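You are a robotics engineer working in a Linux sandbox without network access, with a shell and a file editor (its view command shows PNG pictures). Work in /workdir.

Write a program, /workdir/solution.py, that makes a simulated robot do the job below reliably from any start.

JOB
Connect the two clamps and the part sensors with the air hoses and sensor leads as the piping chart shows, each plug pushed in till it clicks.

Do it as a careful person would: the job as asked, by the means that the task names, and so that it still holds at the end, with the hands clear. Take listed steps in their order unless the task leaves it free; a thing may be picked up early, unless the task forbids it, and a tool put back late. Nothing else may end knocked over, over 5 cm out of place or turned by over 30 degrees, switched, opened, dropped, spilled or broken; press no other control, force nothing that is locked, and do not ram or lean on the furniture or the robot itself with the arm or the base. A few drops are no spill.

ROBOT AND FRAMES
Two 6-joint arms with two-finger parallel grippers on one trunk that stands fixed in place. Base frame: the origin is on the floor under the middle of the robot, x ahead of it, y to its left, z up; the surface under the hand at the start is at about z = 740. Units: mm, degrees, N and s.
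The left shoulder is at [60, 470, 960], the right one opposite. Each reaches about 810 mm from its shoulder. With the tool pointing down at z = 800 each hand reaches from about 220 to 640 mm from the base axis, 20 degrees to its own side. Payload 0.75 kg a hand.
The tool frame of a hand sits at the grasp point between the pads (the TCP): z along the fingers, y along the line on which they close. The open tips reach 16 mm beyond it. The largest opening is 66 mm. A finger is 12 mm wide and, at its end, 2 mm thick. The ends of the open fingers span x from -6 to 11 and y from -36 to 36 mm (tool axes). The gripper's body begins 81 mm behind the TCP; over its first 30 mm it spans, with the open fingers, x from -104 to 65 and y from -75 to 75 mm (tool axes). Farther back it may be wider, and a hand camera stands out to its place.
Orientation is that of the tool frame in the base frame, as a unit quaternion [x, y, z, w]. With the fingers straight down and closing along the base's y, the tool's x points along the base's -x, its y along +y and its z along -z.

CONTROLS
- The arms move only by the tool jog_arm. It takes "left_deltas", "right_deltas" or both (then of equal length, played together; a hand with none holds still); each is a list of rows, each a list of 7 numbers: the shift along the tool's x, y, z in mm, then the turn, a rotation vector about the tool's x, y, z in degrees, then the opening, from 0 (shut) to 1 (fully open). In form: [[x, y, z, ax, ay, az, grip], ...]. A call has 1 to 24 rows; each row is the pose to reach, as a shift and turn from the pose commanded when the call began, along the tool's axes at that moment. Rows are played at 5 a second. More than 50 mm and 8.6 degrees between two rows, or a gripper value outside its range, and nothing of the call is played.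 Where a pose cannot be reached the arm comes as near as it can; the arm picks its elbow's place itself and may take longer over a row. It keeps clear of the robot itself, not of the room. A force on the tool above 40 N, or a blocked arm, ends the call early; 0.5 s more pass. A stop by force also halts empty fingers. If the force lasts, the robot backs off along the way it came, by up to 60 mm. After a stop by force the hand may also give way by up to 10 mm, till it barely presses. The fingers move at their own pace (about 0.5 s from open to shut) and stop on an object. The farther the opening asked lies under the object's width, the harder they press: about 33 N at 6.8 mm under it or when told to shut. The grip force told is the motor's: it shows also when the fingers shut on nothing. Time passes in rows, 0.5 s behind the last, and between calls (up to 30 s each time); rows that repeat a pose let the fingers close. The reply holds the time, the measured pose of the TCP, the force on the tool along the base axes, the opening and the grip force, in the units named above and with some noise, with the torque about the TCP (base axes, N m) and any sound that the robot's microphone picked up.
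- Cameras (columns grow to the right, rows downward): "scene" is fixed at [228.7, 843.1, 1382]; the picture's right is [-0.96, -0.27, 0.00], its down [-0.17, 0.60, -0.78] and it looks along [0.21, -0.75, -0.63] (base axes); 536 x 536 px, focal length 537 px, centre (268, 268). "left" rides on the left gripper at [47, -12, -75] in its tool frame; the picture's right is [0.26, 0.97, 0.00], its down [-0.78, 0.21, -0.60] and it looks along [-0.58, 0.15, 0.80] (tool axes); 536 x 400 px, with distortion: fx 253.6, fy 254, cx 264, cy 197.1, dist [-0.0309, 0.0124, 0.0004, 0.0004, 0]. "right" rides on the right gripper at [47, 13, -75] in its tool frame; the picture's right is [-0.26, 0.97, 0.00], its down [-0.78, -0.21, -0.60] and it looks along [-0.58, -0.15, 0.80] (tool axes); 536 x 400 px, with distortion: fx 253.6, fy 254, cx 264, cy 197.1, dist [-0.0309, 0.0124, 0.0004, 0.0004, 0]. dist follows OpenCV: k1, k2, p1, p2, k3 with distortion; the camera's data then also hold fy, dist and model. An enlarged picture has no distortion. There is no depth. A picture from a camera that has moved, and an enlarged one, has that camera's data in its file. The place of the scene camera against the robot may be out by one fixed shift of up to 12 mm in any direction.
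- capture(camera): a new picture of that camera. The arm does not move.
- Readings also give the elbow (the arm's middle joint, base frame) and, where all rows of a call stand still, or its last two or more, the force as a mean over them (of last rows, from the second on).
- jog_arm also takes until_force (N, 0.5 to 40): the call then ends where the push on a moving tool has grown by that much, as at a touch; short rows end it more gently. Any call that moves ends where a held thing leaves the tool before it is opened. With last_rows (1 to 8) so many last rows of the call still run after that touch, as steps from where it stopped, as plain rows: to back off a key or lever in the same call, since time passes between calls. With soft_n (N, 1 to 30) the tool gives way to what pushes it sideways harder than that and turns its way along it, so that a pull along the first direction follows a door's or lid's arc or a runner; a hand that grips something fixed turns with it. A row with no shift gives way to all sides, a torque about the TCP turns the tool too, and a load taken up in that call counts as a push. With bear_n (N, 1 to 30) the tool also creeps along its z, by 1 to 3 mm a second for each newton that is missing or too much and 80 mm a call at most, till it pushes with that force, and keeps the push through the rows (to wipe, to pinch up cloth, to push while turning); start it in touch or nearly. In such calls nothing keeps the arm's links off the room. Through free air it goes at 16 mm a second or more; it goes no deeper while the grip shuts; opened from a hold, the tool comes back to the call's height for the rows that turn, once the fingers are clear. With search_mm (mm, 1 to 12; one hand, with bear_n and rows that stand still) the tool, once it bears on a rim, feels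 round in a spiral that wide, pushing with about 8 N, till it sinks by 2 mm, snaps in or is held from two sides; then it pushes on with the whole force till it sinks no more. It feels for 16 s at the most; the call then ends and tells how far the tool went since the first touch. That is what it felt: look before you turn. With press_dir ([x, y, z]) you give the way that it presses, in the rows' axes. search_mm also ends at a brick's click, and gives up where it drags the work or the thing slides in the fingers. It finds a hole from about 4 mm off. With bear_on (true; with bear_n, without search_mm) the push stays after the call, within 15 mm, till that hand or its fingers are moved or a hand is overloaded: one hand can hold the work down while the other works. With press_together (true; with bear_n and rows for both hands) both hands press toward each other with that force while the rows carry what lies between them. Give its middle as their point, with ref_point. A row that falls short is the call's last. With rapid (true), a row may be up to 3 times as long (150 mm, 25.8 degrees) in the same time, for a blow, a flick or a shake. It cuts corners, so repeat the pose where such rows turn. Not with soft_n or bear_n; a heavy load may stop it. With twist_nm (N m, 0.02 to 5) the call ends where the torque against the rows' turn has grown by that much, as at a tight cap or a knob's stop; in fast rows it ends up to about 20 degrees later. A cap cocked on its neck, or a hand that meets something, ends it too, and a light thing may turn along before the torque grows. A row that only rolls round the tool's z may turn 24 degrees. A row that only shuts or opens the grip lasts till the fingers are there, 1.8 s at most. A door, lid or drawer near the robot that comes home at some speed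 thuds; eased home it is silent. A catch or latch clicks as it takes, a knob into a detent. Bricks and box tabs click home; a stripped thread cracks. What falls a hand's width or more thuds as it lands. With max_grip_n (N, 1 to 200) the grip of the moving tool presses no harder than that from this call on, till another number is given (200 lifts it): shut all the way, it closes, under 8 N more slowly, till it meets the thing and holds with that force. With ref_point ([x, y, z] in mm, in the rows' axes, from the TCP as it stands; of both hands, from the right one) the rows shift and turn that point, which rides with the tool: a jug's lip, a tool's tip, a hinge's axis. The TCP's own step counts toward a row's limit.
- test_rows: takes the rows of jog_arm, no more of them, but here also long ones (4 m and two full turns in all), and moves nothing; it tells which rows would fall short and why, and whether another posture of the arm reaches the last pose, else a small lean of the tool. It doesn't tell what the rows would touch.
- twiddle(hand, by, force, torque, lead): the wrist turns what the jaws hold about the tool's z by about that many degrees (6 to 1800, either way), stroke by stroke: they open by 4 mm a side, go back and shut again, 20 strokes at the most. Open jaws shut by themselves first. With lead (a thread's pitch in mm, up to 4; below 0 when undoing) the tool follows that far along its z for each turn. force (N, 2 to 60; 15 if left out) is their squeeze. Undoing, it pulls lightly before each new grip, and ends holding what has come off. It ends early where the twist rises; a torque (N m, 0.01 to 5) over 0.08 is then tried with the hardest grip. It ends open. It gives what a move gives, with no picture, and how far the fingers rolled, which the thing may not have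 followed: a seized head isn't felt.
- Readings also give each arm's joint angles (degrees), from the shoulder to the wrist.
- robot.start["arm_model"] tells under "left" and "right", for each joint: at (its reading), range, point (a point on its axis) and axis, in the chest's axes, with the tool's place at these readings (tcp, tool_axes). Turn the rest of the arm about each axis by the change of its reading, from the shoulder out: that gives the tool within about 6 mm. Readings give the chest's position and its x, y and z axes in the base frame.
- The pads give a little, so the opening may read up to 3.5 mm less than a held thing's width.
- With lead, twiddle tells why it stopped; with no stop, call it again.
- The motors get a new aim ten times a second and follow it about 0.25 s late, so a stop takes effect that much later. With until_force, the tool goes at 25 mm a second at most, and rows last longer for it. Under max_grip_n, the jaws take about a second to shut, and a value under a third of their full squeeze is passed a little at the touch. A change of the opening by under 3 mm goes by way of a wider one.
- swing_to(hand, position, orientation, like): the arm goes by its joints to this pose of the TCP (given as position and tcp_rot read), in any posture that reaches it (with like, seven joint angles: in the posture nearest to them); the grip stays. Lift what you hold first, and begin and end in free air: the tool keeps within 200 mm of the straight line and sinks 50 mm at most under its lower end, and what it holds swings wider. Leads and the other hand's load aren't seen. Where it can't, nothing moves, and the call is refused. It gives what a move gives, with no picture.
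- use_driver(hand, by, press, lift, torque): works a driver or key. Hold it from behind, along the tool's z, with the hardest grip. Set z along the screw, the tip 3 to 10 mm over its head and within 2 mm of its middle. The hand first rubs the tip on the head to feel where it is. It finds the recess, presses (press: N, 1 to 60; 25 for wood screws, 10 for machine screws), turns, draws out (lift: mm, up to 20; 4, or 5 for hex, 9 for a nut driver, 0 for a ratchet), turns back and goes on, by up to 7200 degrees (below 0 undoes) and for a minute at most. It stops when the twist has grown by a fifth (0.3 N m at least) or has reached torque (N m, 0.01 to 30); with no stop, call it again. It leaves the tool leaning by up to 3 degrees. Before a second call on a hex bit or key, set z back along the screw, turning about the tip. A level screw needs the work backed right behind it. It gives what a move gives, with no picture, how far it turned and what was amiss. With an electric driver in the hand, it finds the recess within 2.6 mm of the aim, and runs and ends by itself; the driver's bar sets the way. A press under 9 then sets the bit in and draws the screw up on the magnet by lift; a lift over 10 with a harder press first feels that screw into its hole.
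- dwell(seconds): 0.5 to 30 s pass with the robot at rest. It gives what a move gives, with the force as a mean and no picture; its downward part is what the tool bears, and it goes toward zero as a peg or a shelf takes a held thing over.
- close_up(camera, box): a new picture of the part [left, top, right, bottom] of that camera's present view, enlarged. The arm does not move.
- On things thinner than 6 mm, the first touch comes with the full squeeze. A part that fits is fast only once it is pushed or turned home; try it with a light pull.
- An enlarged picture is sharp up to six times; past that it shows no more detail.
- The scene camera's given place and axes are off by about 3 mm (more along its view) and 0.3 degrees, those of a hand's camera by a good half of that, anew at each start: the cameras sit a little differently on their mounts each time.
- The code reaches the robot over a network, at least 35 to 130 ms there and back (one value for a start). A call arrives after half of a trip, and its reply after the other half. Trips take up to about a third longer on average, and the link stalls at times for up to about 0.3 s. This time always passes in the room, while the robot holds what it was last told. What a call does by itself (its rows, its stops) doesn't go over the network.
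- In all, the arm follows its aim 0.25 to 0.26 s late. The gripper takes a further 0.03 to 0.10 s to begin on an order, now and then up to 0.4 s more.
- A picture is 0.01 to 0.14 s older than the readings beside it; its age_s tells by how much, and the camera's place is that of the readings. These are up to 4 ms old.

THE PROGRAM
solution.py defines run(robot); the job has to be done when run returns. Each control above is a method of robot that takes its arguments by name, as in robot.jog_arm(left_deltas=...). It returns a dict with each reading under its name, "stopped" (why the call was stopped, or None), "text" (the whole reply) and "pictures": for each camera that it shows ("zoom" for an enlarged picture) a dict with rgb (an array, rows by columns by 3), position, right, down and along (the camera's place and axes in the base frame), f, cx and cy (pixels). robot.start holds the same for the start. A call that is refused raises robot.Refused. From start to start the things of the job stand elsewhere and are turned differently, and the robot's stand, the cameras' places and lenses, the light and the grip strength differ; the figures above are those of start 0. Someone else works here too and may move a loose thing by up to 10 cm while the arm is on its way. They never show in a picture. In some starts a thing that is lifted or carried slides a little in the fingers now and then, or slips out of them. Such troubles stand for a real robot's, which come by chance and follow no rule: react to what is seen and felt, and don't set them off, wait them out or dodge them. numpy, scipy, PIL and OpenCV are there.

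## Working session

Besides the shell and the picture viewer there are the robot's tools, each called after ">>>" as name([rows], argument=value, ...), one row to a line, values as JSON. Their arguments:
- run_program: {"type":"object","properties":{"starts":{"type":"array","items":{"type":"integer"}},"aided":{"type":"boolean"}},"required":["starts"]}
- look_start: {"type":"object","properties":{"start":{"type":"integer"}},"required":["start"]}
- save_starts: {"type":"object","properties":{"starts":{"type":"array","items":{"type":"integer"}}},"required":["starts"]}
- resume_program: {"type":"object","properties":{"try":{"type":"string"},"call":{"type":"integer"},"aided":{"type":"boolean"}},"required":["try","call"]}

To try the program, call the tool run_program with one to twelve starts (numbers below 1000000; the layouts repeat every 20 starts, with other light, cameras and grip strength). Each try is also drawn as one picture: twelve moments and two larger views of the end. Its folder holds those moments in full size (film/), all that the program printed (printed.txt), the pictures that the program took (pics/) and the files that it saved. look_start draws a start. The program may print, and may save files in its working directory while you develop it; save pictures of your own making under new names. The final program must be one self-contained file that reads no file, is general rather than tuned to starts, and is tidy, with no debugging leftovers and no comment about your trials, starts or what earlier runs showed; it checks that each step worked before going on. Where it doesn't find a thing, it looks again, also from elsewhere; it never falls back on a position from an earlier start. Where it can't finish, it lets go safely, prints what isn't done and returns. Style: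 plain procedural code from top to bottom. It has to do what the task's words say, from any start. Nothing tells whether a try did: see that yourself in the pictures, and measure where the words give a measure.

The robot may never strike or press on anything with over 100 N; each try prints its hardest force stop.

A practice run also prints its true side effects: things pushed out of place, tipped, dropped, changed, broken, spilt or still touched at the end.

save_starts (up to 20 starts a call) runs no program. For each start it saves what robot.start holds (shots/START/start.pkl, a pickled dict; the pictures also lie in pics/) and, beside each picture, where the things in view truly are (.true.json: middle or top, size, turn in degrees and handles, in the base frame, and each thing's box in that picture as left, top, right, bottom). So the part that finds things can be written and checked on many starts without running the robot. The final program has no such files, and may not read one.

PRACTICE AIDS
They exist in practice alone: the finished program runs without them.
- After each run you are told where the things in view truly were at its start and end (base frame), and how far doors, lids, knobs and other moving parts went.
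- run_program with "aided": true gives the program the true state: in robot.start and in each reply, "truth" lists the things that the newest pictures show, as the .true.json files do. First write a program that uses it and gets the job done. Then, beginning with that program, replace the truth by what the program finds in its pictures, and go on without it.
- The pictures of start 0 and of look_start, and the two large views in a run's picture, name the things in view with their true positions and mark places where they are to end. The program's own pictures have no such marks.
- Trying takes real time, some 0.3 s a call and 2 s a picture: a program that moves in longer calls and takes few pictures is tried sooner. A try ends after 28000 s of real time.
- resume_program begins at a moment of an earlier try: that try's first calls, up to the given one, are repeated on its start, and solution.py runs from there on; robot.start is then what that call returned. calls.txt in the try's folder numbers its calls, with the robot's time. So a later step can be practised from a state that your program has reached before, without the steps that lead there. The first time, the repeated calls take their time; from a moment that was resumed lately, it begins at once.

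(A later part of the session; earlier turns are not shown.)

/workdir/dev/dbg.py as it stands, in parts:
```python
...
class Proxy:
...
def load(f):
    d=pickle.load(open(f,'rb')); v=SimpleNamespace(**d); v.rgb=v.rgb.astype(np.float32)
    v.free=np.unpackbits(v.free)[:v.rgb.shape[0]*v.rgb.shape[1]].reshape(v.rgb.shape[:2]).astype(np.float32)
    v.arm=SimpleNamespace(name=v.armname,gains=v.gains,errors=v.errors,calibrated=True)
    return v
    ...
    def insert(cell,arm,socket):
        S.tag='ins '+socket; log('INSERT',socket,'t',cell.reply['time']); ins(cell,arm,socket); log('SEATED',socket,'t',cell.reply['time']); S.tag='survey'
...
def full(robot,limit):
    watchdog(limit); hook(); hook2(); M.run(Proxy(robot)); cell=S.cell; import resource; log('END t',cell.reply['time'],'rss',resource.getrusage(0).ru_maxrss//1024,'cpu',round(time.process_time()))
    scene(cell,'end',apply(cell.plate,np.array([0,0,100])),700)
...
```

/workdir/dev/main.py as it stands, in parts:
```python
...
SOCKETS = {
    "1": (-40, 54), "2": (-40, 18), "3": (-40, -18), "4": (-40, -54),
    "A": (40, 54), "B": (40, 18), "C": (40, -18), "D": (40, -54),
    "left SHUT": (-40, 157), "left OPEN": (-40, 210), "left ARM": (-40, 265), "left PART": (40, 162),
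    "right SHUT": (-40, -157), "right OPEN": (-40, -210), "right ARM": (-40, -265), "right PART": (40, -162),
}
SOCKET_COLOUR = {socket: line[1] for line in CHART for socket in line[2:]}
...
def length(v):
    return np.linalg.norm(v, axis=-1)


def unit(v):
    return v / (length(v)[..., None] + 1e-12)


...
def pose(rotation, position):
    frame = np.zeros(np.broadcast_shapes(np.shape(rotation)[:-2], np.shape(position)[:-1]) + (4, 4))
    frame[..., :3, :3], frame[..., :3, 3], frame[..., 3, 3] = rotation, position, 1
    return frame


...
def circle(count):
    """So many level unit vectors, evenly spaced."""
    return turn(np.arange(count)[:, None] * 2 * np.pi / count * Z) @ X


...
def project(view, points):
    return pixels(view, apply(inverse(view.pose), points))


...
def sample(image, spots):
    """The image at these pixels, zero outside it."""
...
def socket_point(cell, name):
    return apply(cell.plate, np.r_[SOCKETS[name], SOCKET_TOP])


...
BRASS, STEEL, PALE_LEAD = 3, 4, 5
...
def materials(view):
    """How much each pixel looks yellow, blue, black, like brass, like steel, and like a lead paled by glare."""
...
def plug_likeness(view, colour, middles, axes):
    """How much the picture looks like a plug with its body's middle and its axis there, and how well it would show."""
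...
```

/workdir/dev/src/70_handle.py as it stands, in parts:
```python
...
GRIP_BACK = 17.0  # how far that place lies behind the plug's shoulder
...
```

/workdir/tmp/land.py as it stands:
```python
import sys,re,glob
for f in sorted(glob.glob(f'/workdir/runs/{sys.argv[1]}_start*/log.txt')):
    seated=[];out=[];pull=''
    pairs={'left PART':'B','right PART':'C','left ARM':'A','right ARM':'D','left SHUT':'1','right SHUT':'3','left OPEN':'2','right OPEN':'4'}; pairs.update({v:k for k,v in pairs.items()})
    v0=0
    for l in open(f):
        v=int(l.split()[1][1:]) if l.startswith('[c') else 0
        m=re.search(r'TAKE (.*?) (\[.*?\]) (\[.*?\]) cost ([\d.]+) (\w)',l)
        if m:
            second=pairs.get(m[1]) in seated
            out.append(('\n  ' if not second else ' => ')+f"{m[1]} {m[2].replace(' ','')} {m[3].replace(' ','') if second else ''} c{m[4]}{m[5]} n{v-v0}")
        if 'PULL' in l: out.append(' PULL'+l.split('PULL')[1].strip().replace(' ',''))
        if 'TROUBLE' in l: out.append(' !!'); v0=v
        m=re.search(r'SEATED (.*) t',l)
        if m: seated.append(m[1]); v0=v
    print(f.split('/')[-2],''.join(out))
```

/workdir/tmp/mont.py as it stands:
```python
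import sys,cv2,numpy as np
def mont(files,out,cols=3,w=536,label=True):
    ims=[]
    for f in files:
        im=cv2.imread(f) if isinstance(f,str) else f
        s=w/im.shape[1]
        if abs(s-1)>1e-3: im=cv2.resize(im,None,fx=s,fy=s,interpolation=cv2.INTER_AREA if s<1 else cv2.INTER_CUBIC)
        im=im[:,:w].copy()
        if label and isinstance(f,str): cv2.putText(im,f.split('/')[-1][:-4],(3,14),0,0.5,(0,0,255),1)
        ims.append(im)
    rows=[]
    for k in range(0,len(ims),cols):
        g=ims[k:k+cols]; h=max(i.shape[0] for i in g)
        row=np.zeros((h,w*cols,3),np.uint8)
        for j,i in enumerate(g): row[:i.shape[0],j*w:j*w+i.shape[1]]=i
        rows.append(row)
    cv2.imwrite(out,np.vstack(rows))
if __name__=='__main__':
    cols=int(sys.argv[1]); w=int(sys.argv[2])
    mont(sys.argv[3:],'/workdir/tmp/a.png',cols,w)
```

```bash
cd /workdir; cp solution.py dev/final_027.py; cat > dev/harness.py <<'E'
import sys; sys.path.insert(0,'/workdir/dev')
from dbg import *
def run(robot): full(robot,3600)
E
cp dev/harness.py solution.py; timeout 300 python3 tmp/t2.py 0 | tail -3
```

```text
left PART to B: the plug does not show in the fingers
Not plugged in: 1, 2, 3, 4, A, D, left SHUT, left OPEN, left ARM, right SHUT, right OPEN, right ARM
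rows 1291
```

>>> run_program(starts=[50,51,52,53,54,55,56,57,58,59], aided=true)

```text
start 50: the program ran to its end; ended at 868 s after 532 calls; force stops 0; side effects: none; picture: runs/028_start50/film.png
truly, at the start (base frame, mm): blue air hose middle [285.0, 162.0, 744.0]; blue hose plug middle [285.0, 337.0, 748.0], turned -79.0 degrees; blue hose plug middle [285.0, -13.0, 748.0], turned -118.0 degrees; black air hose middle [407.0, 251.0, 744.0]; black hose plug middle [403.0, 426.0, 748.0], turned -126.0 degrees; black hose plug middle [411.0, 76.0, 748.0], turned -70.0 degrees; yellow sensor lead middle [381.0, 173.0, 744.0]; yellow sensor plug middle [370.0, 352.0, 748.0], turned -102.0 degrees; yellow sensor plug middle [392.0, -6.0, 748.0], turned -70.0 degrees; yellow sensor lead middle [430.0, 170.0, 744.0]; yellow sensor plug middle [421.0, 349.0, 748.0], turned -103.0 degrees; yellow sensor plug middle [439.0, -9.0, 748.0], turned -70.0 degrees; blue air hose middle [303.0, -294.0, 744.0]; blue hose plug middle [308.0, -119.0, 748.0], turned -81.0 degrees; blue hose plug middle [297.0, -469.0, 748.0], turned -120.0 degrees; black air hose middle [353.0, -272.0, 744.0]
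truly, at the end (base frame, mm): blue air hose middle [531.0, 51.0, 893.0]; blue hose plug middle [522.0, 4.0, 801.0], turned 90.0 degrees; blue hose plug middle [522.0, 107.0, 801.0], turned 172.0 degrees; black air hose middle [517.0, 67.0, 884.0]; black hose plug middle [522.0, -32.0, 801.0], turned 79.0 degrees; black hose plug middle [522.0, 160.0, 801.0], turned 179.0 degrees; yellow sensor lead middle [587.0, 52.0, 890.0]; yellow sensor plug middle [602.0, -32.0, 803.0], turned 129.0 degrees; yellow sensor plug middle [602.0, 112.0, 803.0], turned 170.0 degrees; yellow sensor lead middle [557.0, 114.0, 878.0]; yellow sensor plug middle [602.0, 4.0, 803.0], turned 69.0 degrees; yellow sensor plug middle [522.0, 215.0, 803.0], turned -169.0 degrees; blue air hose middle [517.0, -142.0, 890.0]; blue hose plug middle [522.0, -68.0, 801.0], turned 59.0 degrees; black air hose middle [518.0, -186.0, 890.0]; black hose plug middle [522.0, -104.0, 801.0], turned 86.0 degrees
All eight lines are connected.

start 51: the program ran to its end; ended at 954 s after 577 calls; force stops 0; side effects: none; picture: runs/028_start51/film.png
truly, at the start (base frame, mm): blue air hose middle [302.0, 214.0, 744.0]; blue hose plug middle [311.0, 388.0, 748.0], turned -82.0 degrees; blue hose plug middle [294.0, 39.0, 748.0], turned -121.0 degrees; black air hose middle [343.0, 186.0, 744.0]; black hose plug middle [347.0, 361.0, 748.0], turned -129.0 degrees; black hose plug middle [339.0, 11.0, 748.0], turned -73.0 degrees; yellow sensor lead middle [382.0, 194.0, 744.0]; yellow sensor plug middle [390.0, 373.0, 748.0], turned -108.0 degrees; yellow sensor plug middle [374.0, 16.0, 748.0], turned -76.0 degrees; yellow sensor lead middle [432.0, 209.0, 744.0];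 yellow sensor plug middle [430.0, 388.0, 748.0], turned -105.0 degrees; yellow sensor plug middle [435.0, 30.0, 748.0], turned -72.0 degrees; blue air hose middle [298.0, -247.0, 744.0]; blue hose plug middle [290.0, -72.0, 748.0], turned -76.0 degrees; blue hose plug middle [307.0, -421.0, 748.0], turned -115.0 degrees; black air hose middle [354.0, -242.0, 744.0]
truly, at the end (base frame, mm): blue air hose middle [510.0, 61.0, 892.0]; blue hose plug middle [522.0, 4.0, 801.0], turned 96.0 degrees; blue hose plug middle [522.0, 107.0, 801.0], turned -179.0 degrees; black air hose middle [526.0, 67.0, 885.0]; black hose plug middle [522.0, -32.0, 801.0], turned 82.0 degrees; black hose plug middle [522.0, 159.0, 802.0], turned 180.0 degrees; yellow sensor lead middle [584.0, 56.0, 887.0]; yellow sensor plug middle [602.0, -32.0, 803.0], turned 79.0 degrees; yellow sensor plug middle [602.0, 112.0, 803.0], turned -178.0 degrees; yellow sensor lead middle [564.0, 113.0, 877.0]; yellow sensor plug middle [602.0, 4.0, 803.0], turned -19.0 degrees; yellow sensor plug middle [522.0, 215.0, 803.0], turned -168.0 degrees; blue air hose middle [518.0, -140.0, 891.0]; blue hose plug middle [522.0, -207.0, 801.0], turned 7.0 degrees; blue hose plug middle [522.0, -68.0, 801.0], turned 31.0 degrees; black air hose middle [519.0, -184.0, 890.0]
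right ARM to D: the right arm was stopped: stopped in row 6 (right hand): the held thing left the tool; the commanded pose is now the measured one
All eight lines are connected.

start 52: the program ran to its end; ended at 864 s after 540 calls; force stops 0; side effects: none; picture: runs/028_start52/film.png
truly, at the start (base frame, mm): blue air hose middle [312.0, 175.0, 744.0]; blue hose plug middle [307.0, 350.0, 748.0], turned -77.0 degrees; blue hose plug middle [316.0, 0.0, 748.0], turned -117.0 degrees; black air hose middle [353.0, 172.0, 744.0]; black hose plug middle [353.0, 347.0, 748.0], turned -126.0 degrees; black hose plug middle [353.0, -3.0, 748.0], turned -74.0 degrees; yellow sensor lead middle [471.0, 236.0, 744.0]; yellow sensor plug middle [485.0, 414.0, 748.0], turned -110.0 degrees; yellow sensor plug middle [456.0, 57.0, 748.0], turned -78.0 degrees; yellow sensor lead middle [427.0, 218.0, 744.0]; yellow sensor plug middle [437.0, 397.0, 748.0], turned -109.0 degrees; yellow sensor plug middle [418.0, 40.0, 748.0], turned -76.0 degrees; blue air hose middle [316.0, -340.0, 744.0]; blue hose plug middle [310.0, -165.0, 748.0], turned -77.0 degrees; blue hose plug middle [323.0, -515.0, 748.0], turned -116.0 degrees; black air hose middle [278.0, -217.0, 744.0]
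truly, at the end (base frame, mm): blue air hose middle [511.0, 60.0, 892.0]; blue hose plug middle [522.0, 4.0, 801.0], turned 130.0 degrees; blue hose plug middle [522.0, 107.0, 801.0], turned 173.0 degrees; black air hose middle [525.0, 67.0, 884.0]; black hose plug middle [522.0, -32.0, 801.0], turned 80.0 degrees; black hose plug middle [522.0, 160.0, 801.0], turned -170.0 degrees; yellow sensor lead middle [577.0, 112.0, 873.0]; yellow sensor plug middle [603.0, 4.0, 803.0], turned -16.0 degrees; yellow sensor plug middle [522.0, 215.0, 803.0], turned -163.0 degrees; yellow sensor lead middle [591.0, 53.0, 891.0]; yellow sensor plug middle [602.0, -32.0, 803.0], turned 70.0 degrees; yellow sensor plug middle [602.0, 112.0, 803.0], turned -179.0 degrees; blue air hose middle [519.0, -142.0, 891.0]; blue hose plug middle [522.0, -207.0, 801.0], turned -1.0 degrees; blue hose plug middle [522.0, -68.0, 801.0], turned 96.0 degrees; black air hose middle [519.0, -184.0, 890.0]
All eight lines are connected.

start 53: the program ran to its end; ended at 930 s after 566 calls; force stops 0; side effects: none; picture: runs/028_start53/film.png
truly, at the start (base frame, mm): blue air hose middle [255.0, 187.0, 744.0]; blue hose plug middle [252.0, 362.0, 748.0], turned -78.0 degrees; blue hose plug middle [258.0, 12.0, 748.0], turned -117.0 degrees; black air hose middle [328.0, 245.0, 744.0]; black hose plug middle [360.0, 417.0, 748.0], turned -138.0 degrees; black hose plug middle [296.0, 73.0, 748.0], turned -82.0 degrees; yellow sensor lead middle [416.0, 233.0, 744.0]; yellow sensor plug middle [421.0, 412.0, 748.0], turned -112.0 degrees; yellow sensor plug middle [406.0, 55.0, 748.0], turned -83.0 degrees; yellow sensor lead middle [406.0, 140.0, 746.0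]; yellow sensor plug middle [375.0, 316.0, 748.0], turned -59.0 degrees; yellow sensor plug middle [424.0, -38.0, 748.0], turned 136.0 degrees; blue air hose middle [247.0, -259.0, 744.0]; blue hose plug middle [253.0, -84.0, 748.0], turned -81.0 degrees; blue hose plug middle [242.0, -434.0, 748.0], turned -120.0 degrees; black air hose middle [311.0, -335.0, 744.0]
truly, at the end (base frame, mm): blue air hose middle [480.0, 47.0, 888.0]; blue hose plug middle [472.0, 107.0, 801.0], turned 17.0 degrees; blue hose plug middle [472.0, 4.0, 801.0], turned 164.0 degrees; black air hose middle [479.0, 61.0, 885.0]; black hose plug middle [472.0, -32.0, 801.0], turned 89.0 degrees; black hose plug middle [472.0, 159.0, 801.0], turned 171.0 degrees; yellow sensor lead middle [523.0, 113.0, 876.0]; yellow sensor plug middle [552.0, 4.0, 803.0], turned -17.0 degrees; yellow sensor plug middle [472.0, 215.0, 803.0], turned -145.0 degrees; yellow sensor lead middle [561.0, 34.0, 894.0]; yellow sensor plug middle [552.0, 112.0, 803.0], turned 0.0 degrees; yellow sensor plug middle [552.0, -32.0, 803.0], turned 95.0 degrees; blue air hose middle [468.0, -139.0, 891.0]; blue hose plug middle [472.0, -207.0, 801.0], turned 18.0 degrees; blue hose plug middle [472.0, -68.0, 801.0], turned 39.0 degrees; black air hose middle [470.0, -184.0, 890.0]
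All eight lines are connected.

start 54: the program ran to its end; ended at 907 s after 547 calls; force stops 0; side effects: none; picture: runs/028_start54/film.png
truly, at the start (base frame, mm): blue air hose middle [373.0, 241.0, 746.0]; blue hose plug middle [432.0, 405.0, 748.0], turned -17.0 degrees; blue hose plug middle [286.0, 91.0, 748.0], turned 145.0 degrees; black air hose middle [383.0, 255.0, 751.0]; black hose plug middle [412.0, 424.0, 748.0], turned -3.0 degrees; black hose plug middle [301.0, 105.0, 763.0], turned 138.0 degrees; yellow sensor lead middle [356.0, 176.0, 744.0]; yellow sensor plug middle [325.0, 352.0, 748.0], turned -91.0 degrees; yellow sensor plug middle [391.0, 1.0, 748.0], turned -55.0 degrees; yellow sensor lead middle [457.0, 191.0, 744.0]; yellow sensor plug middle [474.0, 369.0, 748.0], turned -111.0 degrees; yellow sensor plug middle [439.0, 13.0, 748.0], turned -79.0 degrees; blue air hose middle [310.0, -341.0, 744.0]; blue hose plug middle [311.0, -166.0, 748.0], turned -79.0 degrees; blue hose plug middle [309.0, -516.0, 748.0], turned -118.0 degrees; black air hose middle [336.0, -265.0, 744.0]
truly, at the end (base frame, mm): blue air hose middle [527.0, 54.0, 894.0]; blue hose plug middle [522.0, 107.0, 801.0], turned 42.0 degrees; blue hose plug middle [522.0, 4.0, 801.0], turned 41.0 degrees; black air hose middle [522.0, 58.0, 884.0]; black hose plug middle [522.0, -32.0, 801.0], turned -162.0 degrees; black hose plug middle [522.0, 160.0, 801.0], turned 60.0 degrees; yellow sensor lead middle [555.0, 114.0, 876.0]; yellow sensor plug middle [602.0, 4.0, 803.0], turned 47.0 degrees; yellow sensor plug middle [522.0, 215.0, 803.0], turned -165.0 degrees; yellow sensor lead middle [588.0, 53.0, 890.0]; yellow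 sensor plug middle [602.0, -32.0, 803.0], turned 66.0 degrees; yellow sensor plug middle [602.0, 112.0, 803.0], turned -177.0 degrees; blue air hose middle [519.0, -143.0, 891.0]; blue hose plug middle [522.0, -207.0, 801.0], turned 0.0 degrees; blue hose plug middle [522.0, -68.0, 801.0], turned 104.0 degrees; black air hose middle [519.0, -185.0, 890.0]
All eight lines are connected.

start 55: the program ran to its end; ended at 877 s after 539 calls; force stops 0; side effects: none; picture: runs/028_start55/film.png
truly, at the start (base frame, mm): blue air hose middle [294.0, 247.0, 744.0]; blue hose plug middle [287.0, 422.0, 748.0], turned -77.0 degrees; blue hose plug middle [301.0, 72.0, 748.0], turned -116.0 degrees; black air hose middle [338.0, 279.0, 744.0]; black hose plug middle [325.0, 454.0, 748.0], turned 151.0 degrees; black hose plug middle [348.0, 104.0, 748.0], turned 71.0 degrees; yellow sensor lead middle [370.0, 284.0, 745.0]; yellow sensor plug middle [382.0, 457.0, 748.0], turned 164.0 degrees; yellow sensor plug middle [433.0, 124.0, 748.0], turned 37.0 degrees; yellow sensor lead middle [398.0, 192.0, 746.0]; yellow sensor plug middle [446.0, 364.0, 748.0], turned -6.0 degrees; yellow sensor plug middle [346.0, 21.0, 748.0], turned -124.0 degrees; blue air hose middle [288.0, -213.0, 744.0]; blue hose plug middle [281.0, -38.0, 748.0], turned -77.0 degrees; blue hose plug middle [295.0, -388.0, 748.0], turned -116.0 degrees; black air hose middle [358.0, -237.0, 744.0]
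truly, at the end (base frame, mm): blue air hose middle [523.0, 158.0, 894.0]; blue hose plug middle [522.0, 104.0, 801.0], turned 139.0 degrees; blue hose plug middle [523.0, 207.0, 801.0], turned 170.0 degrees; black air hose middle [514.0, 167.0, 883.0]; black hose plug middle [522.0, 68.0, 801.0], turned 114.0 degrees; black hose plug middle [522.0, 260.0, 801.0], turned -180.0 degrees; yellow sensor lead middle [563.0, 212.0, 877.0]; yellow sensor plug middle [602.0, 104.0, 803.0], turned 4.0 degrees; yellow sensor plug middle [522.0, 315.0, 803.0], turned -99.0 degrees; yellow sensor lead middle [587.0, 151.0, 891.0]; yellow sensor plug middle [602.0, 68.0, 803.0], turned 83.0 degrees; yellow sensor plug middle [602.0, 212.0, 803.0], turned -168.0 degrees; blue air hose middle [516.0, -44.0, 890.0]; blue hose plug middle [522.0, -107.0, 801.0], turned 9.0 degrees; blue hose plug middle [522.0, 31.0, 801.0], turned 70.0 degrees; black air hose middle [517.0, -86.0, 890.0]
All eight lines are connected.

start 56: the program ran to its end; ended at 905 s after 551 calls; force stops 0; side effects: none; picture: runs/028_start56/film.png
truly, at the start (base frame, mm): blue air hose middle [288.0, 125.0, 744.0]; blue hose plug middle [285.0, 300.0, 748.0], turned -78.0 degrees; blue hose plug middle [291.0, -50.0, 748.0], turned -117.0 degrees; black air hose middle [345.0, 97.0, 744.0]; black hose plug middle [350.0, 272.0, 748.0], turned -129.0 degrees; black hose plug middle [341.0, -78.0, 748.0], turned -73.0 degrees; yellow sensor lead middle [473.0, 214.0, 744.0]; yellow sensor plug middle [472.0, 393.0, 748.0], turned -105.0 degrees; yellow sensor plug middle [474.0, 35.0, 748.0], turned -73.0 degrees; yellow sensor lead middle [436.0, 142.0, 744.0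]; yellow sensor plug middle [444.0, 321.0, 748.0], turned -108.0 degrees; yellow sensor plug middle [427.0, -37.0, 748.0], turned -76.0 degrees; blue air hose middle [289.0, -333.0, 744.0]; blue hose plug middle [282.0, -158.0, 748.0], turned -76.0 degrees; blue hose plug middle [297.0, -508.0, 748.0], turned -116.0 degrees; black air hose middle [353.0, -322.0, 744.0]
truly, at the end (base frame, mm): blue air hose middle [528.0, 6.0, 894.0]; blue hose plug middle [522.0, -46.0, 801.0], turned 128.0 degrees; blue hose plug middle [522.0, 57.0, 801.0], turned -176.0 degrees; black air hose middle [518.0, 12.0, 884.0]; black hose plug middle [522.0, 110.0, 801.0], turned -11.0 degrees; black hose plug middle [522.0, -82.0, 801.0], turned 109.0 degrees; yellow sensor lead middle [572.0, 58.0, 879.0]; yellow sensor plug middle [522.0, 165.0, 803.0], turned -11.0 degrees; yellow sensor plug middle [602.0, -46.0, 803.0], turned 120.0 degrees; yellow sensor lead middle [608.0, -15.0, 894.0]; yellow sensor plug middle [602.0, 62.0, 803.0], turned -1.0 degrees; yellow sensor plug middle [602.0, -82.0, 803.0], turned 92.0 degrees; blue air hose middle [517.0, -190.0, 891.0]; blue hose plug middle [522.0, -257.0, 801.0], turned 10.0 degrees; blue hose plug middle [522.0, -118.0, 801.0], turned 37.0 degrees; black air hose middle [517.0, -236.0, 890.0]
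All eight lines are connected.

start 57: the program ran to its end; ended at 1822 s after 827 calls; force stops 2, the hardest at 40 N; side effects: none; picture: runs/028_start57/film.png
truly, at the start (base frame, mm): blue air hose middle [366.0, 251.0, 746.0]; blue hose plug middle [306.0, 416.0, 748.0], turned 106.0 degrees; blue hose plug middle [420.0, 85.0, 749.0], turned -72.0 degrees; black air hose middle [295.0, 135.0, 744.0]; black hose plug middle [297.0, 310.0, 748.0], turned 52.0 degrees; black hose plug middle [295.0, -40.0, 748.0], turned -80.0 degrees; yellow sensor lead middle [328.0, 140.0, 748.0]; yellow sensor plug middle [290.0, 314.0, 764.0], turned 103.0 degrees; yellow sensor plug middle [349.0, -37.0, 748.0], turned 23.0 degrees; yellow sensor lead middle [395.0, 175.0, 744.0]; yellow sensor plug middle [402.0, 354.0, 748.0], turned -116.0 degrees; yellow sensor plug middle [389.0, -4.0, 748.0], turned 87.0 degrees; blue air hose middle [238.0, -301.0, 744.0]; blue hose plug middle [227.0, -127.0, 748.0], turned -75.0 degrees; blue hose plug middle [248.0, -476.0, 748.0], turned -115.0 degrees; black air hose middle [281.0, -319.0, 744.0]
truly, at the end (base frame, mm): blue air hose middle [481.0, -2.0, 892.0]; blue hose plug middle [472.0, -46.0, 801.0], turned 67.0 degrees; blue hose plug middle [472.0, 57.0, 801.0], turned -151.0 degrees; black air hose middle [468.0, 15.0, 884.0]; black hose plug middle [472.0, -82.0, 801.0], turned 155.0 degrees; black hose plug middle [472.0, 110.0, 801.0], turned -177.0 degrees; yellow sensor lead middle [538.0, 21.0, 867.0]; yellow sensor plug middle [552.0, -82.0, 803.0], turned 64.0 degrees; yellow sensor plug middle [552.0, 62.0, 803.0], turned 170.0 degrees; yellow sensor lead middle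 [502.0, 64.0, 872.0]; yellow sensor plug middle [552.0, -46.0, 803.0], turned 13.0 degrees; yellow sensor plug middle [472.0, 165.0, 803.0], turned -170.0 degrees; blue air hose middle [466.0, -191.0, 890.0]; blue hose plug middle [472.0, -257.0, 801.0], turned 16.0 degrees; blue hose plug middle [472.0, -118.0, 801.0], turned 38.0 degrees; black air hose middle [468.0, -236.0, 890.0]
left OPEN to 2: the right arm was stopped: stopped in row 6 (right hand): the force on the tool passed its limit at 40 N (the readings are from after the stop); the commanded pose is now the measured one
left OPEN to 2: the free end of the line at left OPEN does not show
left OPEN to 2: the free end of the line at left OPEN does not show
left OPEN to 2: the free end of the line at left OPEN does not show
left OPEN to 2: the right arm was stopped: stopped in row 5 (right hand): the force on the tool passed its limit at 40 N (the readings are from after the stop); the commanded pose is now the measured one
All eight lines are connected.

start 58: the program ran to its end; ended at 904 s after 552 calls; force stops 0; side effects: none; picture: runs/028_start58/film.png
truly, at the start (base frame, mm): blue air hose middle [389.0, 282.0, 744.0]; blue hose plug middle [408.0, 456.0, 748.0], turned 90.0 degrees; blue hose plug middle [371.0, 108.0, 748.0], turned 105.0 degrees; black air hose middle [358.0, 149.0, 744.0]; black hose plug middle [360.0, 324.0, 748.0], turned 127.0 degrees; black hose plug middle [358.0, -26.0, 748.0], turned 83.0 degrees; yellow sensor lead middle [467.0, 233.0, 744.0]; yellow sensor plug middle [471.0, 412.0, 748.0], turned -107.0 degrees; yellow sensor plug middle [463.0, 55.0, 748.0], turned -74.0 degrees; yellow sensor lead middle [426.0, 176.0, 744.0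]; yellow sensor plug middle [428.0, 355.0, 748.0], turned -106.0 degrees; yellow sensor plug middle [423.0, -3.0, 748.0], turned -74.0 degrees; blue air hose middle [299.0, -264.0, 744.0]; blue hose plug middle [286.0, -90.0, 748.0], turned -75.0 degrees; blue hose plug middle [311.0, -439.0, 748.0], turned -114.0 degrees; black air hose middle [429.0, -349.0, 746.0]
truly, at the end (base frame, mm): blue air hose middle [528.0, 54.0, 894.0]; blue hose plug middle [522.0, 107.0, 801.0], turned -2.0 degrees; blue hose plug middle [522.0, 4.0, 801.0], turned 102.0 degrees; black air hose middle [520.0, 68.0, 884.0]; black hose plug middle [522.0, -32.0, 801.0], turned 81.0 degrees; black hose plug middle [522.0, 160.0, 801.0], turned -170.0 degrees; yellow sensor lead middle [564.0, 112.0, 880.0]; yellow sensor plug middle [601.0, 5.0, 803.0], turned -20.0 degrees; yellow sensor plug middle [522.0, 215.0, 803.0], turned -162.0 degrees; yellow sensor lead middle [589.0, 72.0, 869.0]; yellow sensor plug middle [602.0, -32.0, 803.0], turned 47.0 degrees; yellow sensor plug middle [602.0, 112.0, 803.0], turned -179.0 degrees; blue air hose middle [518.0, -139.0, 891.0]; blue hose plug middle [522.0, -207.0, 801.0], turned 27.0 degrees; blue hose plug middle [521.0, -68.0, 801.0], turned 41.0 degrees; black air hose middle [520.0, -183.0, 890.0]
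All eight lines are connected.

start 59: the program ran to its end; ended at 890 s after 548 calls; force stops 0; side effects: none; picture: runs/028_start59/film.png
truly, at the start (base frame, mm): blue air hose middle [245.0, 109.0, 744.0]; blue hose plug middle [230.0, 284.0, 748.0], turned -74.0 degrees; black air hose middle [307.0, 107.0, 744.0]; black hose plug middle [306.0, 282.0, 748.0], turned -127.0 degrees; black hose plug middle [307.0, -68.0, 748.0], turned -72.0 degrees; yellow sensor lead middle [344.0, 71.0, 744.0]; yellow sensor plug middle [344.0, 250.0, 748.0], turned -106.0 degrees; yellow sensor plug middle [344.0, -108.0, 748.0], turned -73.0 degrees; yellow sensor lead middle [406.0, 59.0, 744.0]; yellow sensor plug middle [431.0, 236.0, 748.0], turned -114.0 degrees; yellow sensor plug middle [380.0, -119.0, 748.0], turned -81.0 degrees; blue air hose middle [255.0, -416.0, 744.0]; blue hose plug middle [253.0, -241.0, 748.0], turned -78.0 degrees; blue hose plug middle [257.0, -591.0, 748.0], turned -117.0 degrees; black air hose middle [280.0, -323.0, 744.0]; black hose plug middle [285.0, -148.0, 748.0], turned -129.0 degrees
truly, at the end (base frame, mm): blue air hose middle [479.0, -44.0, 894.0]; blue hose plug middle [472.0, -96.0, 801.0], turned 129.0 degrees; blue hose plug middle [472.0, 7.0, 801.0], turned 145.0 degrees; black air hose middle [467.0, -38.0, 883.0]; black hose plug middle [472.0, 60.0, 801.0], turned -2.0 degrees; black hose plug middle [472.0, -132.0, 801.0], turned 88.0 degrees; yellow sensor lead middle [560.0, -66.0, 894.0]; yellow sensor plug middle [552.0, 12.0, 803.0], turned -13.0 degrees; yellow sensor plug middle [552.0, -132.0, 803.0], turned 92.0 degrees; yellow sensor lead middle [521.0, 13.0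, 879.0]; yellow sensor plug middle [472.0, 115.0, 803.0], turned 33.0 degrees; yellow sensor plug middle [552.0, -96.0, 803.0], turned -172.0 degrees; blue air hose middle [472.0, -238.0, 891.0]; blue hose plug middle [473.0, -307.0, 801.0], turned 30.0 degrees; blue hose plug middle [472.0, -168.0, 801.0], turned 56.0 degrees; black air hose middle [468.0, -285.0, 890.0]
left PART to B: the fingers closed to 4.9 mm, not on the plug alone
All eight lines are connected.
```

```bash
cd /workdir; cp -r dev/src dev/src_028; python3 tmp/land.py 028 | grep -A12 start57; grep -nE "TAKE|TROUBLE|SEATED|PULL|reply" runs/028_start57/log.txt | tail -32 | cut -c1-200; ls runs/028_start57/s0[4-9]*
```

```text
028_start57 
  left PART [-162,50,10]  c1.8l n13 PULL[-149,357,9] => B [-161,343,9] [-0.76,0.48,-0.44] c3.4l n2
  right PART [-180,-10,11]  c1.7r n3 => C [-139,-370,10] [-0.62,-0.66,-0.42] c1.9r n2
  left ARM [-124,83,9]  c1.7l n3 PULL[-229,460,9] => A [-250,380,10] [-0.88,-0.02,-0.48] c2.3l n2
  right ARM [-136,-461,9]  c1.6r n3 PULL[-229,-70,9] => D [-252,-86,10] [-0.76,0.54,-0.37] c1.8r n2
  left SHUT [-86,173,10]  c6.1l n3 => 1 [-92,395,14] [-0.17,0.75,-0.64] c2.0l n2
  right SHUT [-285,-13,9]  c4.3r n3 => 3 [-225,-330,13] [-0.61,-0.51,-0.6] c1.9r n2
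  left OPEN [-216,53,10]  c2.0l n4 => 2 [-162,416,14] [-0.33,0.65,-0.69] c4.0l n2
  right OPEN [-238,-36,12]  c1.8r n3 => 4 [-184,-405,16] [-0.53,-0.59,-0.61] c1.9r n2 => 2 [-37,21,47] [-0.01,-0.02,-1.0] c3.2r n20 !! !! !! !! => 2 [-40,17,54] [0.04,-0.02,-1.0] c2.0r n12 !! => 2 [-40,17,57] [0.03,-0.02,-1.0] c1.9r n16
028_start58 
  left PART [-140,36,10]  c1.6l n13 => B [-105,384,11] [-0.69,0.52,-0.5] c2.9l n2
  right PART [-130,-18,8]  c2.0r n3 PULL[-149,-357,9] => C [-153,-351,10] [-0.77,-0.52,-0.38] c1.8r n2
  left ARM [-98,91,8]  c3.0l n3 => A [-86,498,9] [-0.76,0.57,-0.32] c2.2l n2
454:[c345 v76 892s] SEATED 1 t 598.8
479:[c356 v79 918s] TAKE right SHUT [-285, -13, 9] [-0.07, 1.0, 0.01] cost 4.3 right 73.0 [0.31, 0.02, 0.95] t 618.0
499:[c377 v83 977s]   reply jog_arm None | heard snap []
502:[c379 v83 981s] SEATED right SHUT t 655.1
513:[c387 v85 997s] TAKE 3 [-225, -330, 13] [-0.61, -0.51, -0.6] cost 1.9 right 56.0 [-0.39, -0.47, 0.79] t 672.3
533:[c406 v89 1044s]   reply jog_arm None | heard snap []
536:[c408 v89 1049s] SEATED 3 t 700.7
583:[c422 v93 1096s] TAKE left OPEN [-216, 53, 10] [0.11, -0.99, 0.1] cost 2.0 left 73.0 [-0.01, 0.1, 1.0] t 730.7
604:[c442 v97 1150s]   reply jog_arm None | heard snap []
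607:[c444 v97 1154s] SEATED left OPEN t 767.0
620:[c451 v99 1171s] TAKE 2 [-162, 416, 14] [-0.33, 0.65, -0.69] cost 4.0 left 68.0 [-0.12, 0.69, 0.71] t 779.9
641:[c471 v103 1241s]   reply jog_arm None | heard snap []
644:[c473 v103 1245s] SEATED 2 t 810.5
661:[c484 v106 1271s] TAKE right OPEN [-238, -36, 12] [-0.02, 0.98, 0.2] cost 1.8 right 62.0 [0.0, -0.2, 0.98] t 830.0
681:[c505 v110 1316s]   reply jog_arm None | heard snap []
684:[c507 v110 1320s] SEATED right OPEN t 867.2
694:[c515 v112 1332s] TAKE 4 [-184, -405, 16] [-0.53, -0.59, -0.61] cost 1.9 right 56.0 [-0.33, -0.52, 0.78] t 880.0
716:[c536 v116 1370s]   reply jog_arm None | heard snap []
719:[c538 v116 1373s] SEATED 4 t 910.2
808:[c584 v136 1541s] TAKE 2 [-37, 21, 47] [-0.01, -0.02, -1.0] cost 3.2 right 73.0 [-0.98, -0.21, 0.01] t 1051.8
815:[c593 v137 1560s]   reply jog_arm stopped in row 6 (right hand): the force on the tool passed its limit at 40 N (the readings are from after the stop); the commanded pose is now the measured one |
816:[c593 v137 1560s] TROUBLE Trouble('the right arm was stopped: stopped in row 6 (right hand): the force on the tool passed its limit at 40 N (the readings are from after the stop); the commanded po
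888:[c634 v153 1711s] TROUBLE NotFound('the free end of the line at left OPEN does not show')
948:[c669 v169 1868s] TROUBLE NotFound('the free end of the line at left OPEN does not show')
1036:[c710 v189 2033s] TROUBLE NotFound('the free end of the line at left OPEN does not show')
1088:[c736 v201 2159s] TAKE 2 [-40, 17, 54] [0.04, -0.02, -1.0] cost 2.0 right 62.0 [-0.99, 0.11, -0.04] t 1566.9
1094:[c743 v202 2181s]   reply jog_arm stopped in row 5 (right hand): the force on the tool passed its limit at 40 N (the readings are from after the stop); the commanded pose is now the measured one 
1095:[c743 v202 2181s] TROUBLE Trouble('the right arm was stopped: stopped in row 5 (right hand): the force on the tool passed its limit at 40 N (the readings are from after the stop); the commanded p
1178:[c783 v218 2390s] TAKE 2 [-40, 17, 57] [0.03, -0.02, -1.0] cost 1.9 right 62.0 [-1.0, -0.02, -0.03] t 1742.1
1185:[c792 v219 2417s]   reply jog_arm None | heard pop []
1200:[c803 v222 2444s]   reply jog_arm None | heard snap []
1203:[c805 v222 2447s] SEATED 2 t 1788.5
runs/028_start57/s0423_take.png
runs/028_start57/s0452_take.png
runs/028_start57/s0485_take.png
runs/028_start57/s0516_take.png
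runs/028_start57/s0585_take.png
runs/028_start57/s0594_trouble.png
runs/028_start57/s0635_trouble.png
runs/028_start57/s0670_trouble.png
runs/028_start57/s0711_trouble.png
runs/028_start57/s0737_take.png
runs/028_start57/s0744_trouble.png
runs/028_start57/s0784_take.png
runs/028_start57/s0827_end.png
```

```bash
cd /workdir; grep -h "CHECK.*True" runs/02[4-8]*/log.txt | cut -c1-200; cat > tmp/chk.py <<'E'
import sys,glob; sys.path.insert(0,'/workdir/dev'); sys.path.insert(0,'/workdir/tmp')
from dbg import *
from mont import mont
run,name=sys.argv[1:3]; ims=[]
for n in sys.argv[3].split(','):
    v=load(f'runs/{run}/v{int(n):03d}.pkl'); cell=SimpleNamespace(plate=v.plate); p=socket_point(cell,name); ring=circle(12)
    spots=project(v,p+np.array([2*ring,7.5*ring])); inner,outer=sample(v.rgb.max(2),spots)
    print(n,v.rims,inner.mean().round(),np.sort(outer).round(),sample(v.free,spots).min(),np.round(plug_likeness(v,SOCKET_COLOUR[name],p+GRIP_BACK*Z,-Z),2).tolist())
    c=project(v,p); M_=np.array([[5,0,200-5*c[0]],[0,5,200-5*c[1]]]); im=cv2.warpAffine(v.rgb[:,:,::-1].astype(np.uint8),M_,(400,400),flags=cv2.INTER_CUBIC)
    for s in spots.reshape(-1,2): cv2.circle(im,tuple((5*(s-c)+200).round().astype(int).tolist()),1,(0,0,255))
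    ims.append(im)
mont(ims,'tmp/a.png',4,400)
E
python3 tmp/chk.py 028_start57 2 117,118,119,120
```

```text
[c550 v120 1390s] CHECK 2 True [[0.06, 0.0], [0.09, 0.01], [0.08, 0.23], [0.03, 0.43]]
117 199 95.0 [ 33.  37.  44.  46.  49.  50.  70.  81.  83. 100. 123. 143.] 0.0 [0.06, 0.0]
118 194 74.0 [ 34.  39.  46.  67.  72.  81.  86.  88. 102. 135. 140. 180.] 0.0 [0.09, 0.01]
119 273 46.0 [ 67.  72.  86.  88.  91.  95.  95. 119. 122. 154. 162. 174.] 1.0 [0.08, 0.23]
120 227 155.0 [ 46.  50.  89.  92. 107. 130. 132. 150. 177. 184. 187. 230.] 1.0 [0.03, 0.43]
```

View /workdir/tmp/a.png

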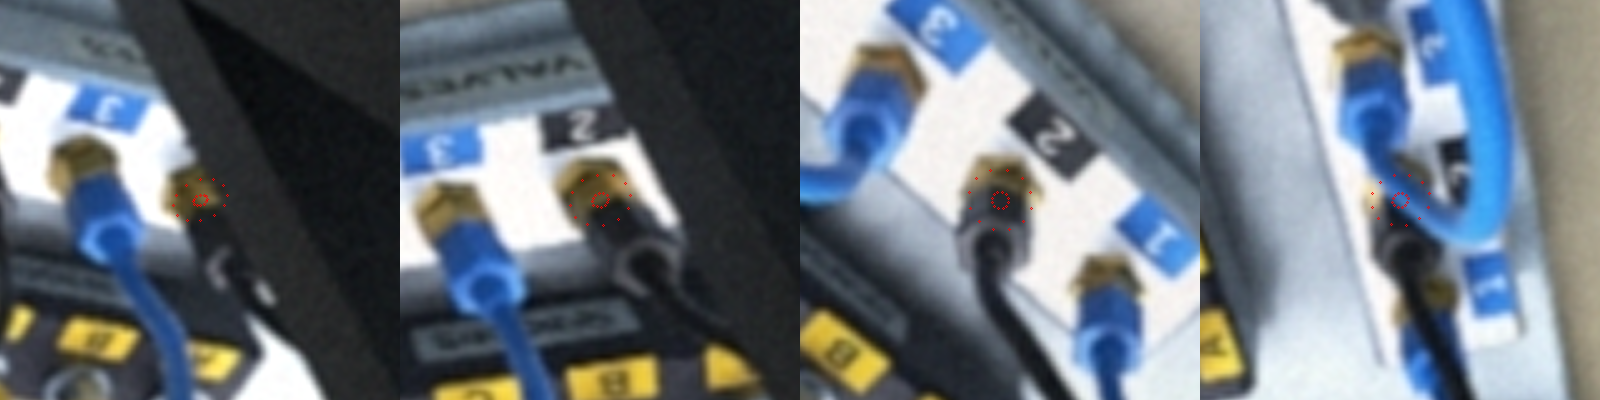

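```bash
cd /workdir; cat > tmp/roc.py <<'E'
import sys,glob; sys.path.insert(0,'/workdir/dev')
from dbg import *
rows=[]; ring=circle(12)
for run in sorted(sum([glob.glob(f'/workdir/runs/{r}_start*') for r in sys.argv[2:]],[])):
    for f in sorted(glob.glob(run+'/v*.pkl')):
        v=load(f)
        if getattr(v,'rims',0)<40 or v.name<11 or ('57' in run[-2:] and v.name>120): continue
        cell=SimpleNamespace(plate=v.plate); m=materials(v)
        for name in SOCKETS:
            p=socket_point(cell,name); spots=project(v,p+np.array([2*ring,7.3*ring]))
            if sample(v.free,spots).min()<0.9: continue
            inner,outer=sample(v.rgb.max(2),spots); mi,mo=sample(m,spots); lead=SOCKET_COLOUR[name]=='yellow'
            lk,sh=plug_likeness(v,SOCKET_COLOUR[name],p+GRIP_BACK*Z,-Z); way=v.pose[:3,3]-p
            rows.append((run[-11:],v.name,name,name in v.seated,lead,inner.mean()/np.sort(outer)[2],inner.mean()/np.sort(outer)[0],mi[:,2].mean(),mo[:,BRASS].mean(),mo[:,STEEL].mean(),mo[:,0].mean(),length(way),unit(way)[2],lk,sh))
pickle.dump(rows,open(sys.argv[1],'wb'))
E
(timeout 550 python3 tmp/roc.py tmp/roc1.pkl 025 &) ; timeout 550 python3 tmp/roc.py tmp/roc2.pkl 028; sleep 10; cat > tmp/roc2.py <<'E'
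import pickle,numpy as np
np.set_printoptions(suppress=True,precision=2,linewidth=200)
R=pickle.load(open('tmp/roc1.pkl','rb'))+pickle.load(open('tmp/roc2.pkl','rb'))
A=np.array([r[3:] for r in R],float); seated,lead,r2,r0,blk,brass,steel,yel,dist,up,lk,sh=A.T
for L in (0,1):
    for s in (0,1):
        k=(lead==L)&(seated==s)&(dist<400); print('lead',L,'seated',s,k.sum())
        for n,x in (('r2',r2),('r0',r0),('blk',blk),('brass',brass),('steel',steel)): print('   ',n,np.percentile(x[k],[0,0.1,1,10,25,50,75,90,100]))
k=np.flatnonzero((seated==1)&(r2<0.7))
for i in k[np.argsort(r2[k])][:25]: print(R[i][:3],A[i,2:])
E
python3 tmp/roc2.py
```

```text
lead 0 seated 0 869
    r2 [0.14 0.15 0.17 0.21 0.25 0.33 0.53 0.75 1.9 ]
    r0 [0.14 0.15 0.18 0.21 0.26 0.34 0.54 0.76 3.66]
    blk [0.   0.   0.   0.   0.08 0.84 1.   1.   1.  ]
    brass [0.   0.   0.   0.   0.08 0.58 0.74 0.88 1.  ]
    steel [0.   0.   0.   0.   0.   0.   0.02 0.69 1.  ]
lead 0 seated 1 623
    r2 [0.55 0.58 0.77 0.94 1.06 1.22 1.54 2.28 5.35]
    r0 [0.67 0.78 0.96 1.15 1.3  1.53 2.12 3.17 5.61]
    blk [0.   0.   0.   0.   0.13 0.35 0.65 0.97 1.  ]
    brass [0.   0.   0.   0.12 0.27 0.36 0.44 0.5  0.85]
    steel [0.   0.   0.   0.   0.02 0.07 0.13 0.17 0.39]
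lead 1 seated 0 237
    r2 [0.17 0.17 0.17 0.2  0.23 0.32 0.55 0.85 1.41]
    r0 [0.17 0.17 0.18 0.2  0.23 0.32 0.57 0.85 1.5 ]
    blk [0.   0.   0.   0.   0.02 0.99 1.   1.   1.  ]
    brass [0.   0.   0.   0.   0.   0.   0.   0.   0.42]
    steel [0.27 0.28 0.45 1.   1.   1.   1.   1.   1.  ]
lead 1 seated 1 673
    r2 [0.82 0.83 0.88 1.01 1.12 1.25 1.41 1.6  4.11]
    r0 [0.96 0.96 1.05 1.18 1.3  1.49 1.71 2.02 5.19]
    blk [0.   0.   0.   0.   0.   0.08 0.23 0.44 1.  ]
    brass [0.   0.   0.   0.23 0.27 0.33 0.38 0.47 1.  ]
    steel [0.   0.   0.   0.16 0.27 0.37 0.46 0.55 0.66]
('025_start39', 112, 'D') [  0.51   1.5    1.     0.     0.17   0.   543.72   0.52   0.19   0.71]
('025_start26', 46, 'C') [  0.52   0.75   1.     0.02   0.19   0.   639.11   0.44   0.29   0.6 ]
('028_start51', 59, 'C') [  0.53   0.91   0.96   0.03   0.39   0.   505.24   0.58   0.19   0.77]
('028_start55', 111, 'B') [  0.55   0.73   0.82   0.4    0.37   0.34 653.29   0.43   0.22   0.59]
('028_start57', 119, '2') [  0.55   0.67   1.     0.15   0.12   0.01 310.15   0.93   0.08   0.23]
('025_start26', 74, 'C') [  0.56   0.77   1.     0.     0.28   0.   582.56   0.48   0.34   0.66]
('028_start59', 48, 'C') [  0.58   1.13   0.85   0.59   0.04   0.46 458.6    0.62   0.13   0.85]
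('025_start35', 121, 'D') [  0.58   1.01   0.72   0.63   0.15   0.45 404.46   0.7    0.12   0.97]
('028_start59', 74, 'B') [  0.58   0.83   0.99   0.34   0.17   0.26 571.6    0.49   0.2    0.67]
('025_start29', 132, 'right OPEN') [  0.6    1.39   0.98   0.43   0.     0.13 318.45   0.87   0.26   0.42]
('025_start35', 121, '3') [  0.61   1.42   1.     0.08   0.08   0.   371.25   0.76   0.05   0.83]
('028_start51', 113, 'C') [  0.61   0.86   0.97   0.01   0.32   0.   543.28   0.54   0.13   0.  ]
('028_start52', 99, 'D') [  0.61   0.67   1.     0.25   0.15   0.1  664.51   0.43   0.2    0.58]
('025_start36', 126, 'left ARM') [  0.64   1.19   1.     0.     0.43   0.   530.05   0.54   0.09   0.73]
('028_start51', 36, 'B') [  0.64   0.71   0.96   0.     0.41   0.   544.4    0.52   0.3    0.71]
('028_start51', 86, 'C') [  0.65   0.93   0.98   0.01   0.42   0.   547.3    0.54   0.19   0.  ]
('028_start54', 59, 'B') [  0.65   0.7    0.94   0.3    0.28   0.22 662.32   0.43   0.15   0.58]
('025_start32', 91, 'B') [  0.65   0.84   0.99   0.05   0.19   0.01 575.68   0.5    0.31   0.67]
('025_start26', 100, 'B') [  0.65   0.97   0.99   0.65   0.01   0.45 584.96   0.48   0.07   0.66]
('025_start26', 125, 'A') [  0.65   0.82   0.94   0.     0.49   0.   457.72   0.62   0.06   0.85]
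('025_start39', 116, 'C') [  0.66   0.78   1.     0.     0.12   0.   498.2    0.59   0.11   0.  ]
('028_start50', 33, 'B') [  0.66   0.75   1.     0.01   0.34   0.   545.92   0.52   0.23   0.71]
('025_start35', 71, 'B') [  0.67   1.06   0.99   0.05   0.09   0.   535.23   0.53   0.14   0.72]
('025_start35', 101, 'D') [  0.67   0.92   1.     0.1    0.14   0.03 653.68   0.44   0.19   0.59]
('028_start59', 74, 'C') [  0.68   0.96   0.87   0.42   0.1    0.35 601.28   0.47   0.12   0.64]
```

```bash
cd /workdir; cat solution.py | head -5; sed -n '/^def shows_empty/,/^def connect/p' dev/src/90_run.py; cat >> tmp/roc2.py <<'E'
print('all distances: seated min r0',r0[seated==1].min(),(seated==1).sum())
for t in (0.4,0.45,0.5,0.55): print(t,'empty found per view',[(r0[(seated==0)&(dist<d)]<t).mean().round(2) for d in (330,400,1000)])
print('empty but plug-like',((sh>0.25)&(lk>0.12))[seated==0].mean().round(3),((sh>0.25)&(lk>0.2))[seated==0].mean().round(3))
E
timeout 60 python3 tmp/roc2.py | tail -6
```

```text
import sys; sys.path.insert(0,'/workdir/dev')
from dbg import *
def run(robot): full(robot,3600)
def shows_empty(cell, views, name):
    """Whether the socket's dark hole shows in some view, and a plug in none."""
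    point, ring = socket_point(cell, name), circle(12)
    hole = plug = False
    for view in views:
        spots = project(view, point + np.array([2 * ring, 7.5 * ring]))
        inner, outer = sample(view.rgb.max(2), spots)
        likeness, shown = plug_likeness(view, SOCKET_COLOUR[name], point + GRIP_BACK * Z, -Z)
        hole |= sample(view.free, spots).min() > 0.9 and inner.mean() < 0.55 * np.sort(outer)[2]
        plug |= shown > 0.25 and likeness > 0.12
    return hole and not plug


def check_sockets(cell):
    """Looks over the plate and strikes off any socket that has lost its plug."""
    views, cell.sounds = [], ""
    for sign in sorted(SIDES.values(), key=lambda sign: sign != SIDES[cell.last.name]):
        mouths = np.array([socket_point(cell, name) for name, (_, y) in SOCKETS.items() if y * sign > 0])
        survey(cell, views, 2, mouths, Z)
    cell.seated = [name for name in cell.seated if not shows_empty(cell, views, name)]


def connect(cell, line):
all distances: seated min r0 0.6669503450393677 3105
0.4 empty found per view [np.float64(0.38), np.float64(0.61), np.float64(0.49)]
0.45 empty found per view [np.float64(0.51), np.float64(0.68), np.float64(0.57)]
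0.5 empty found per view [np.float64(0.53), np.float64(0.72), np.float64(0.63)]
0.55 empty found per view [np.float64(0.6), np.float64(0.75), np.float64(0.69)]
empty but plug-like 0.0 0.0
```

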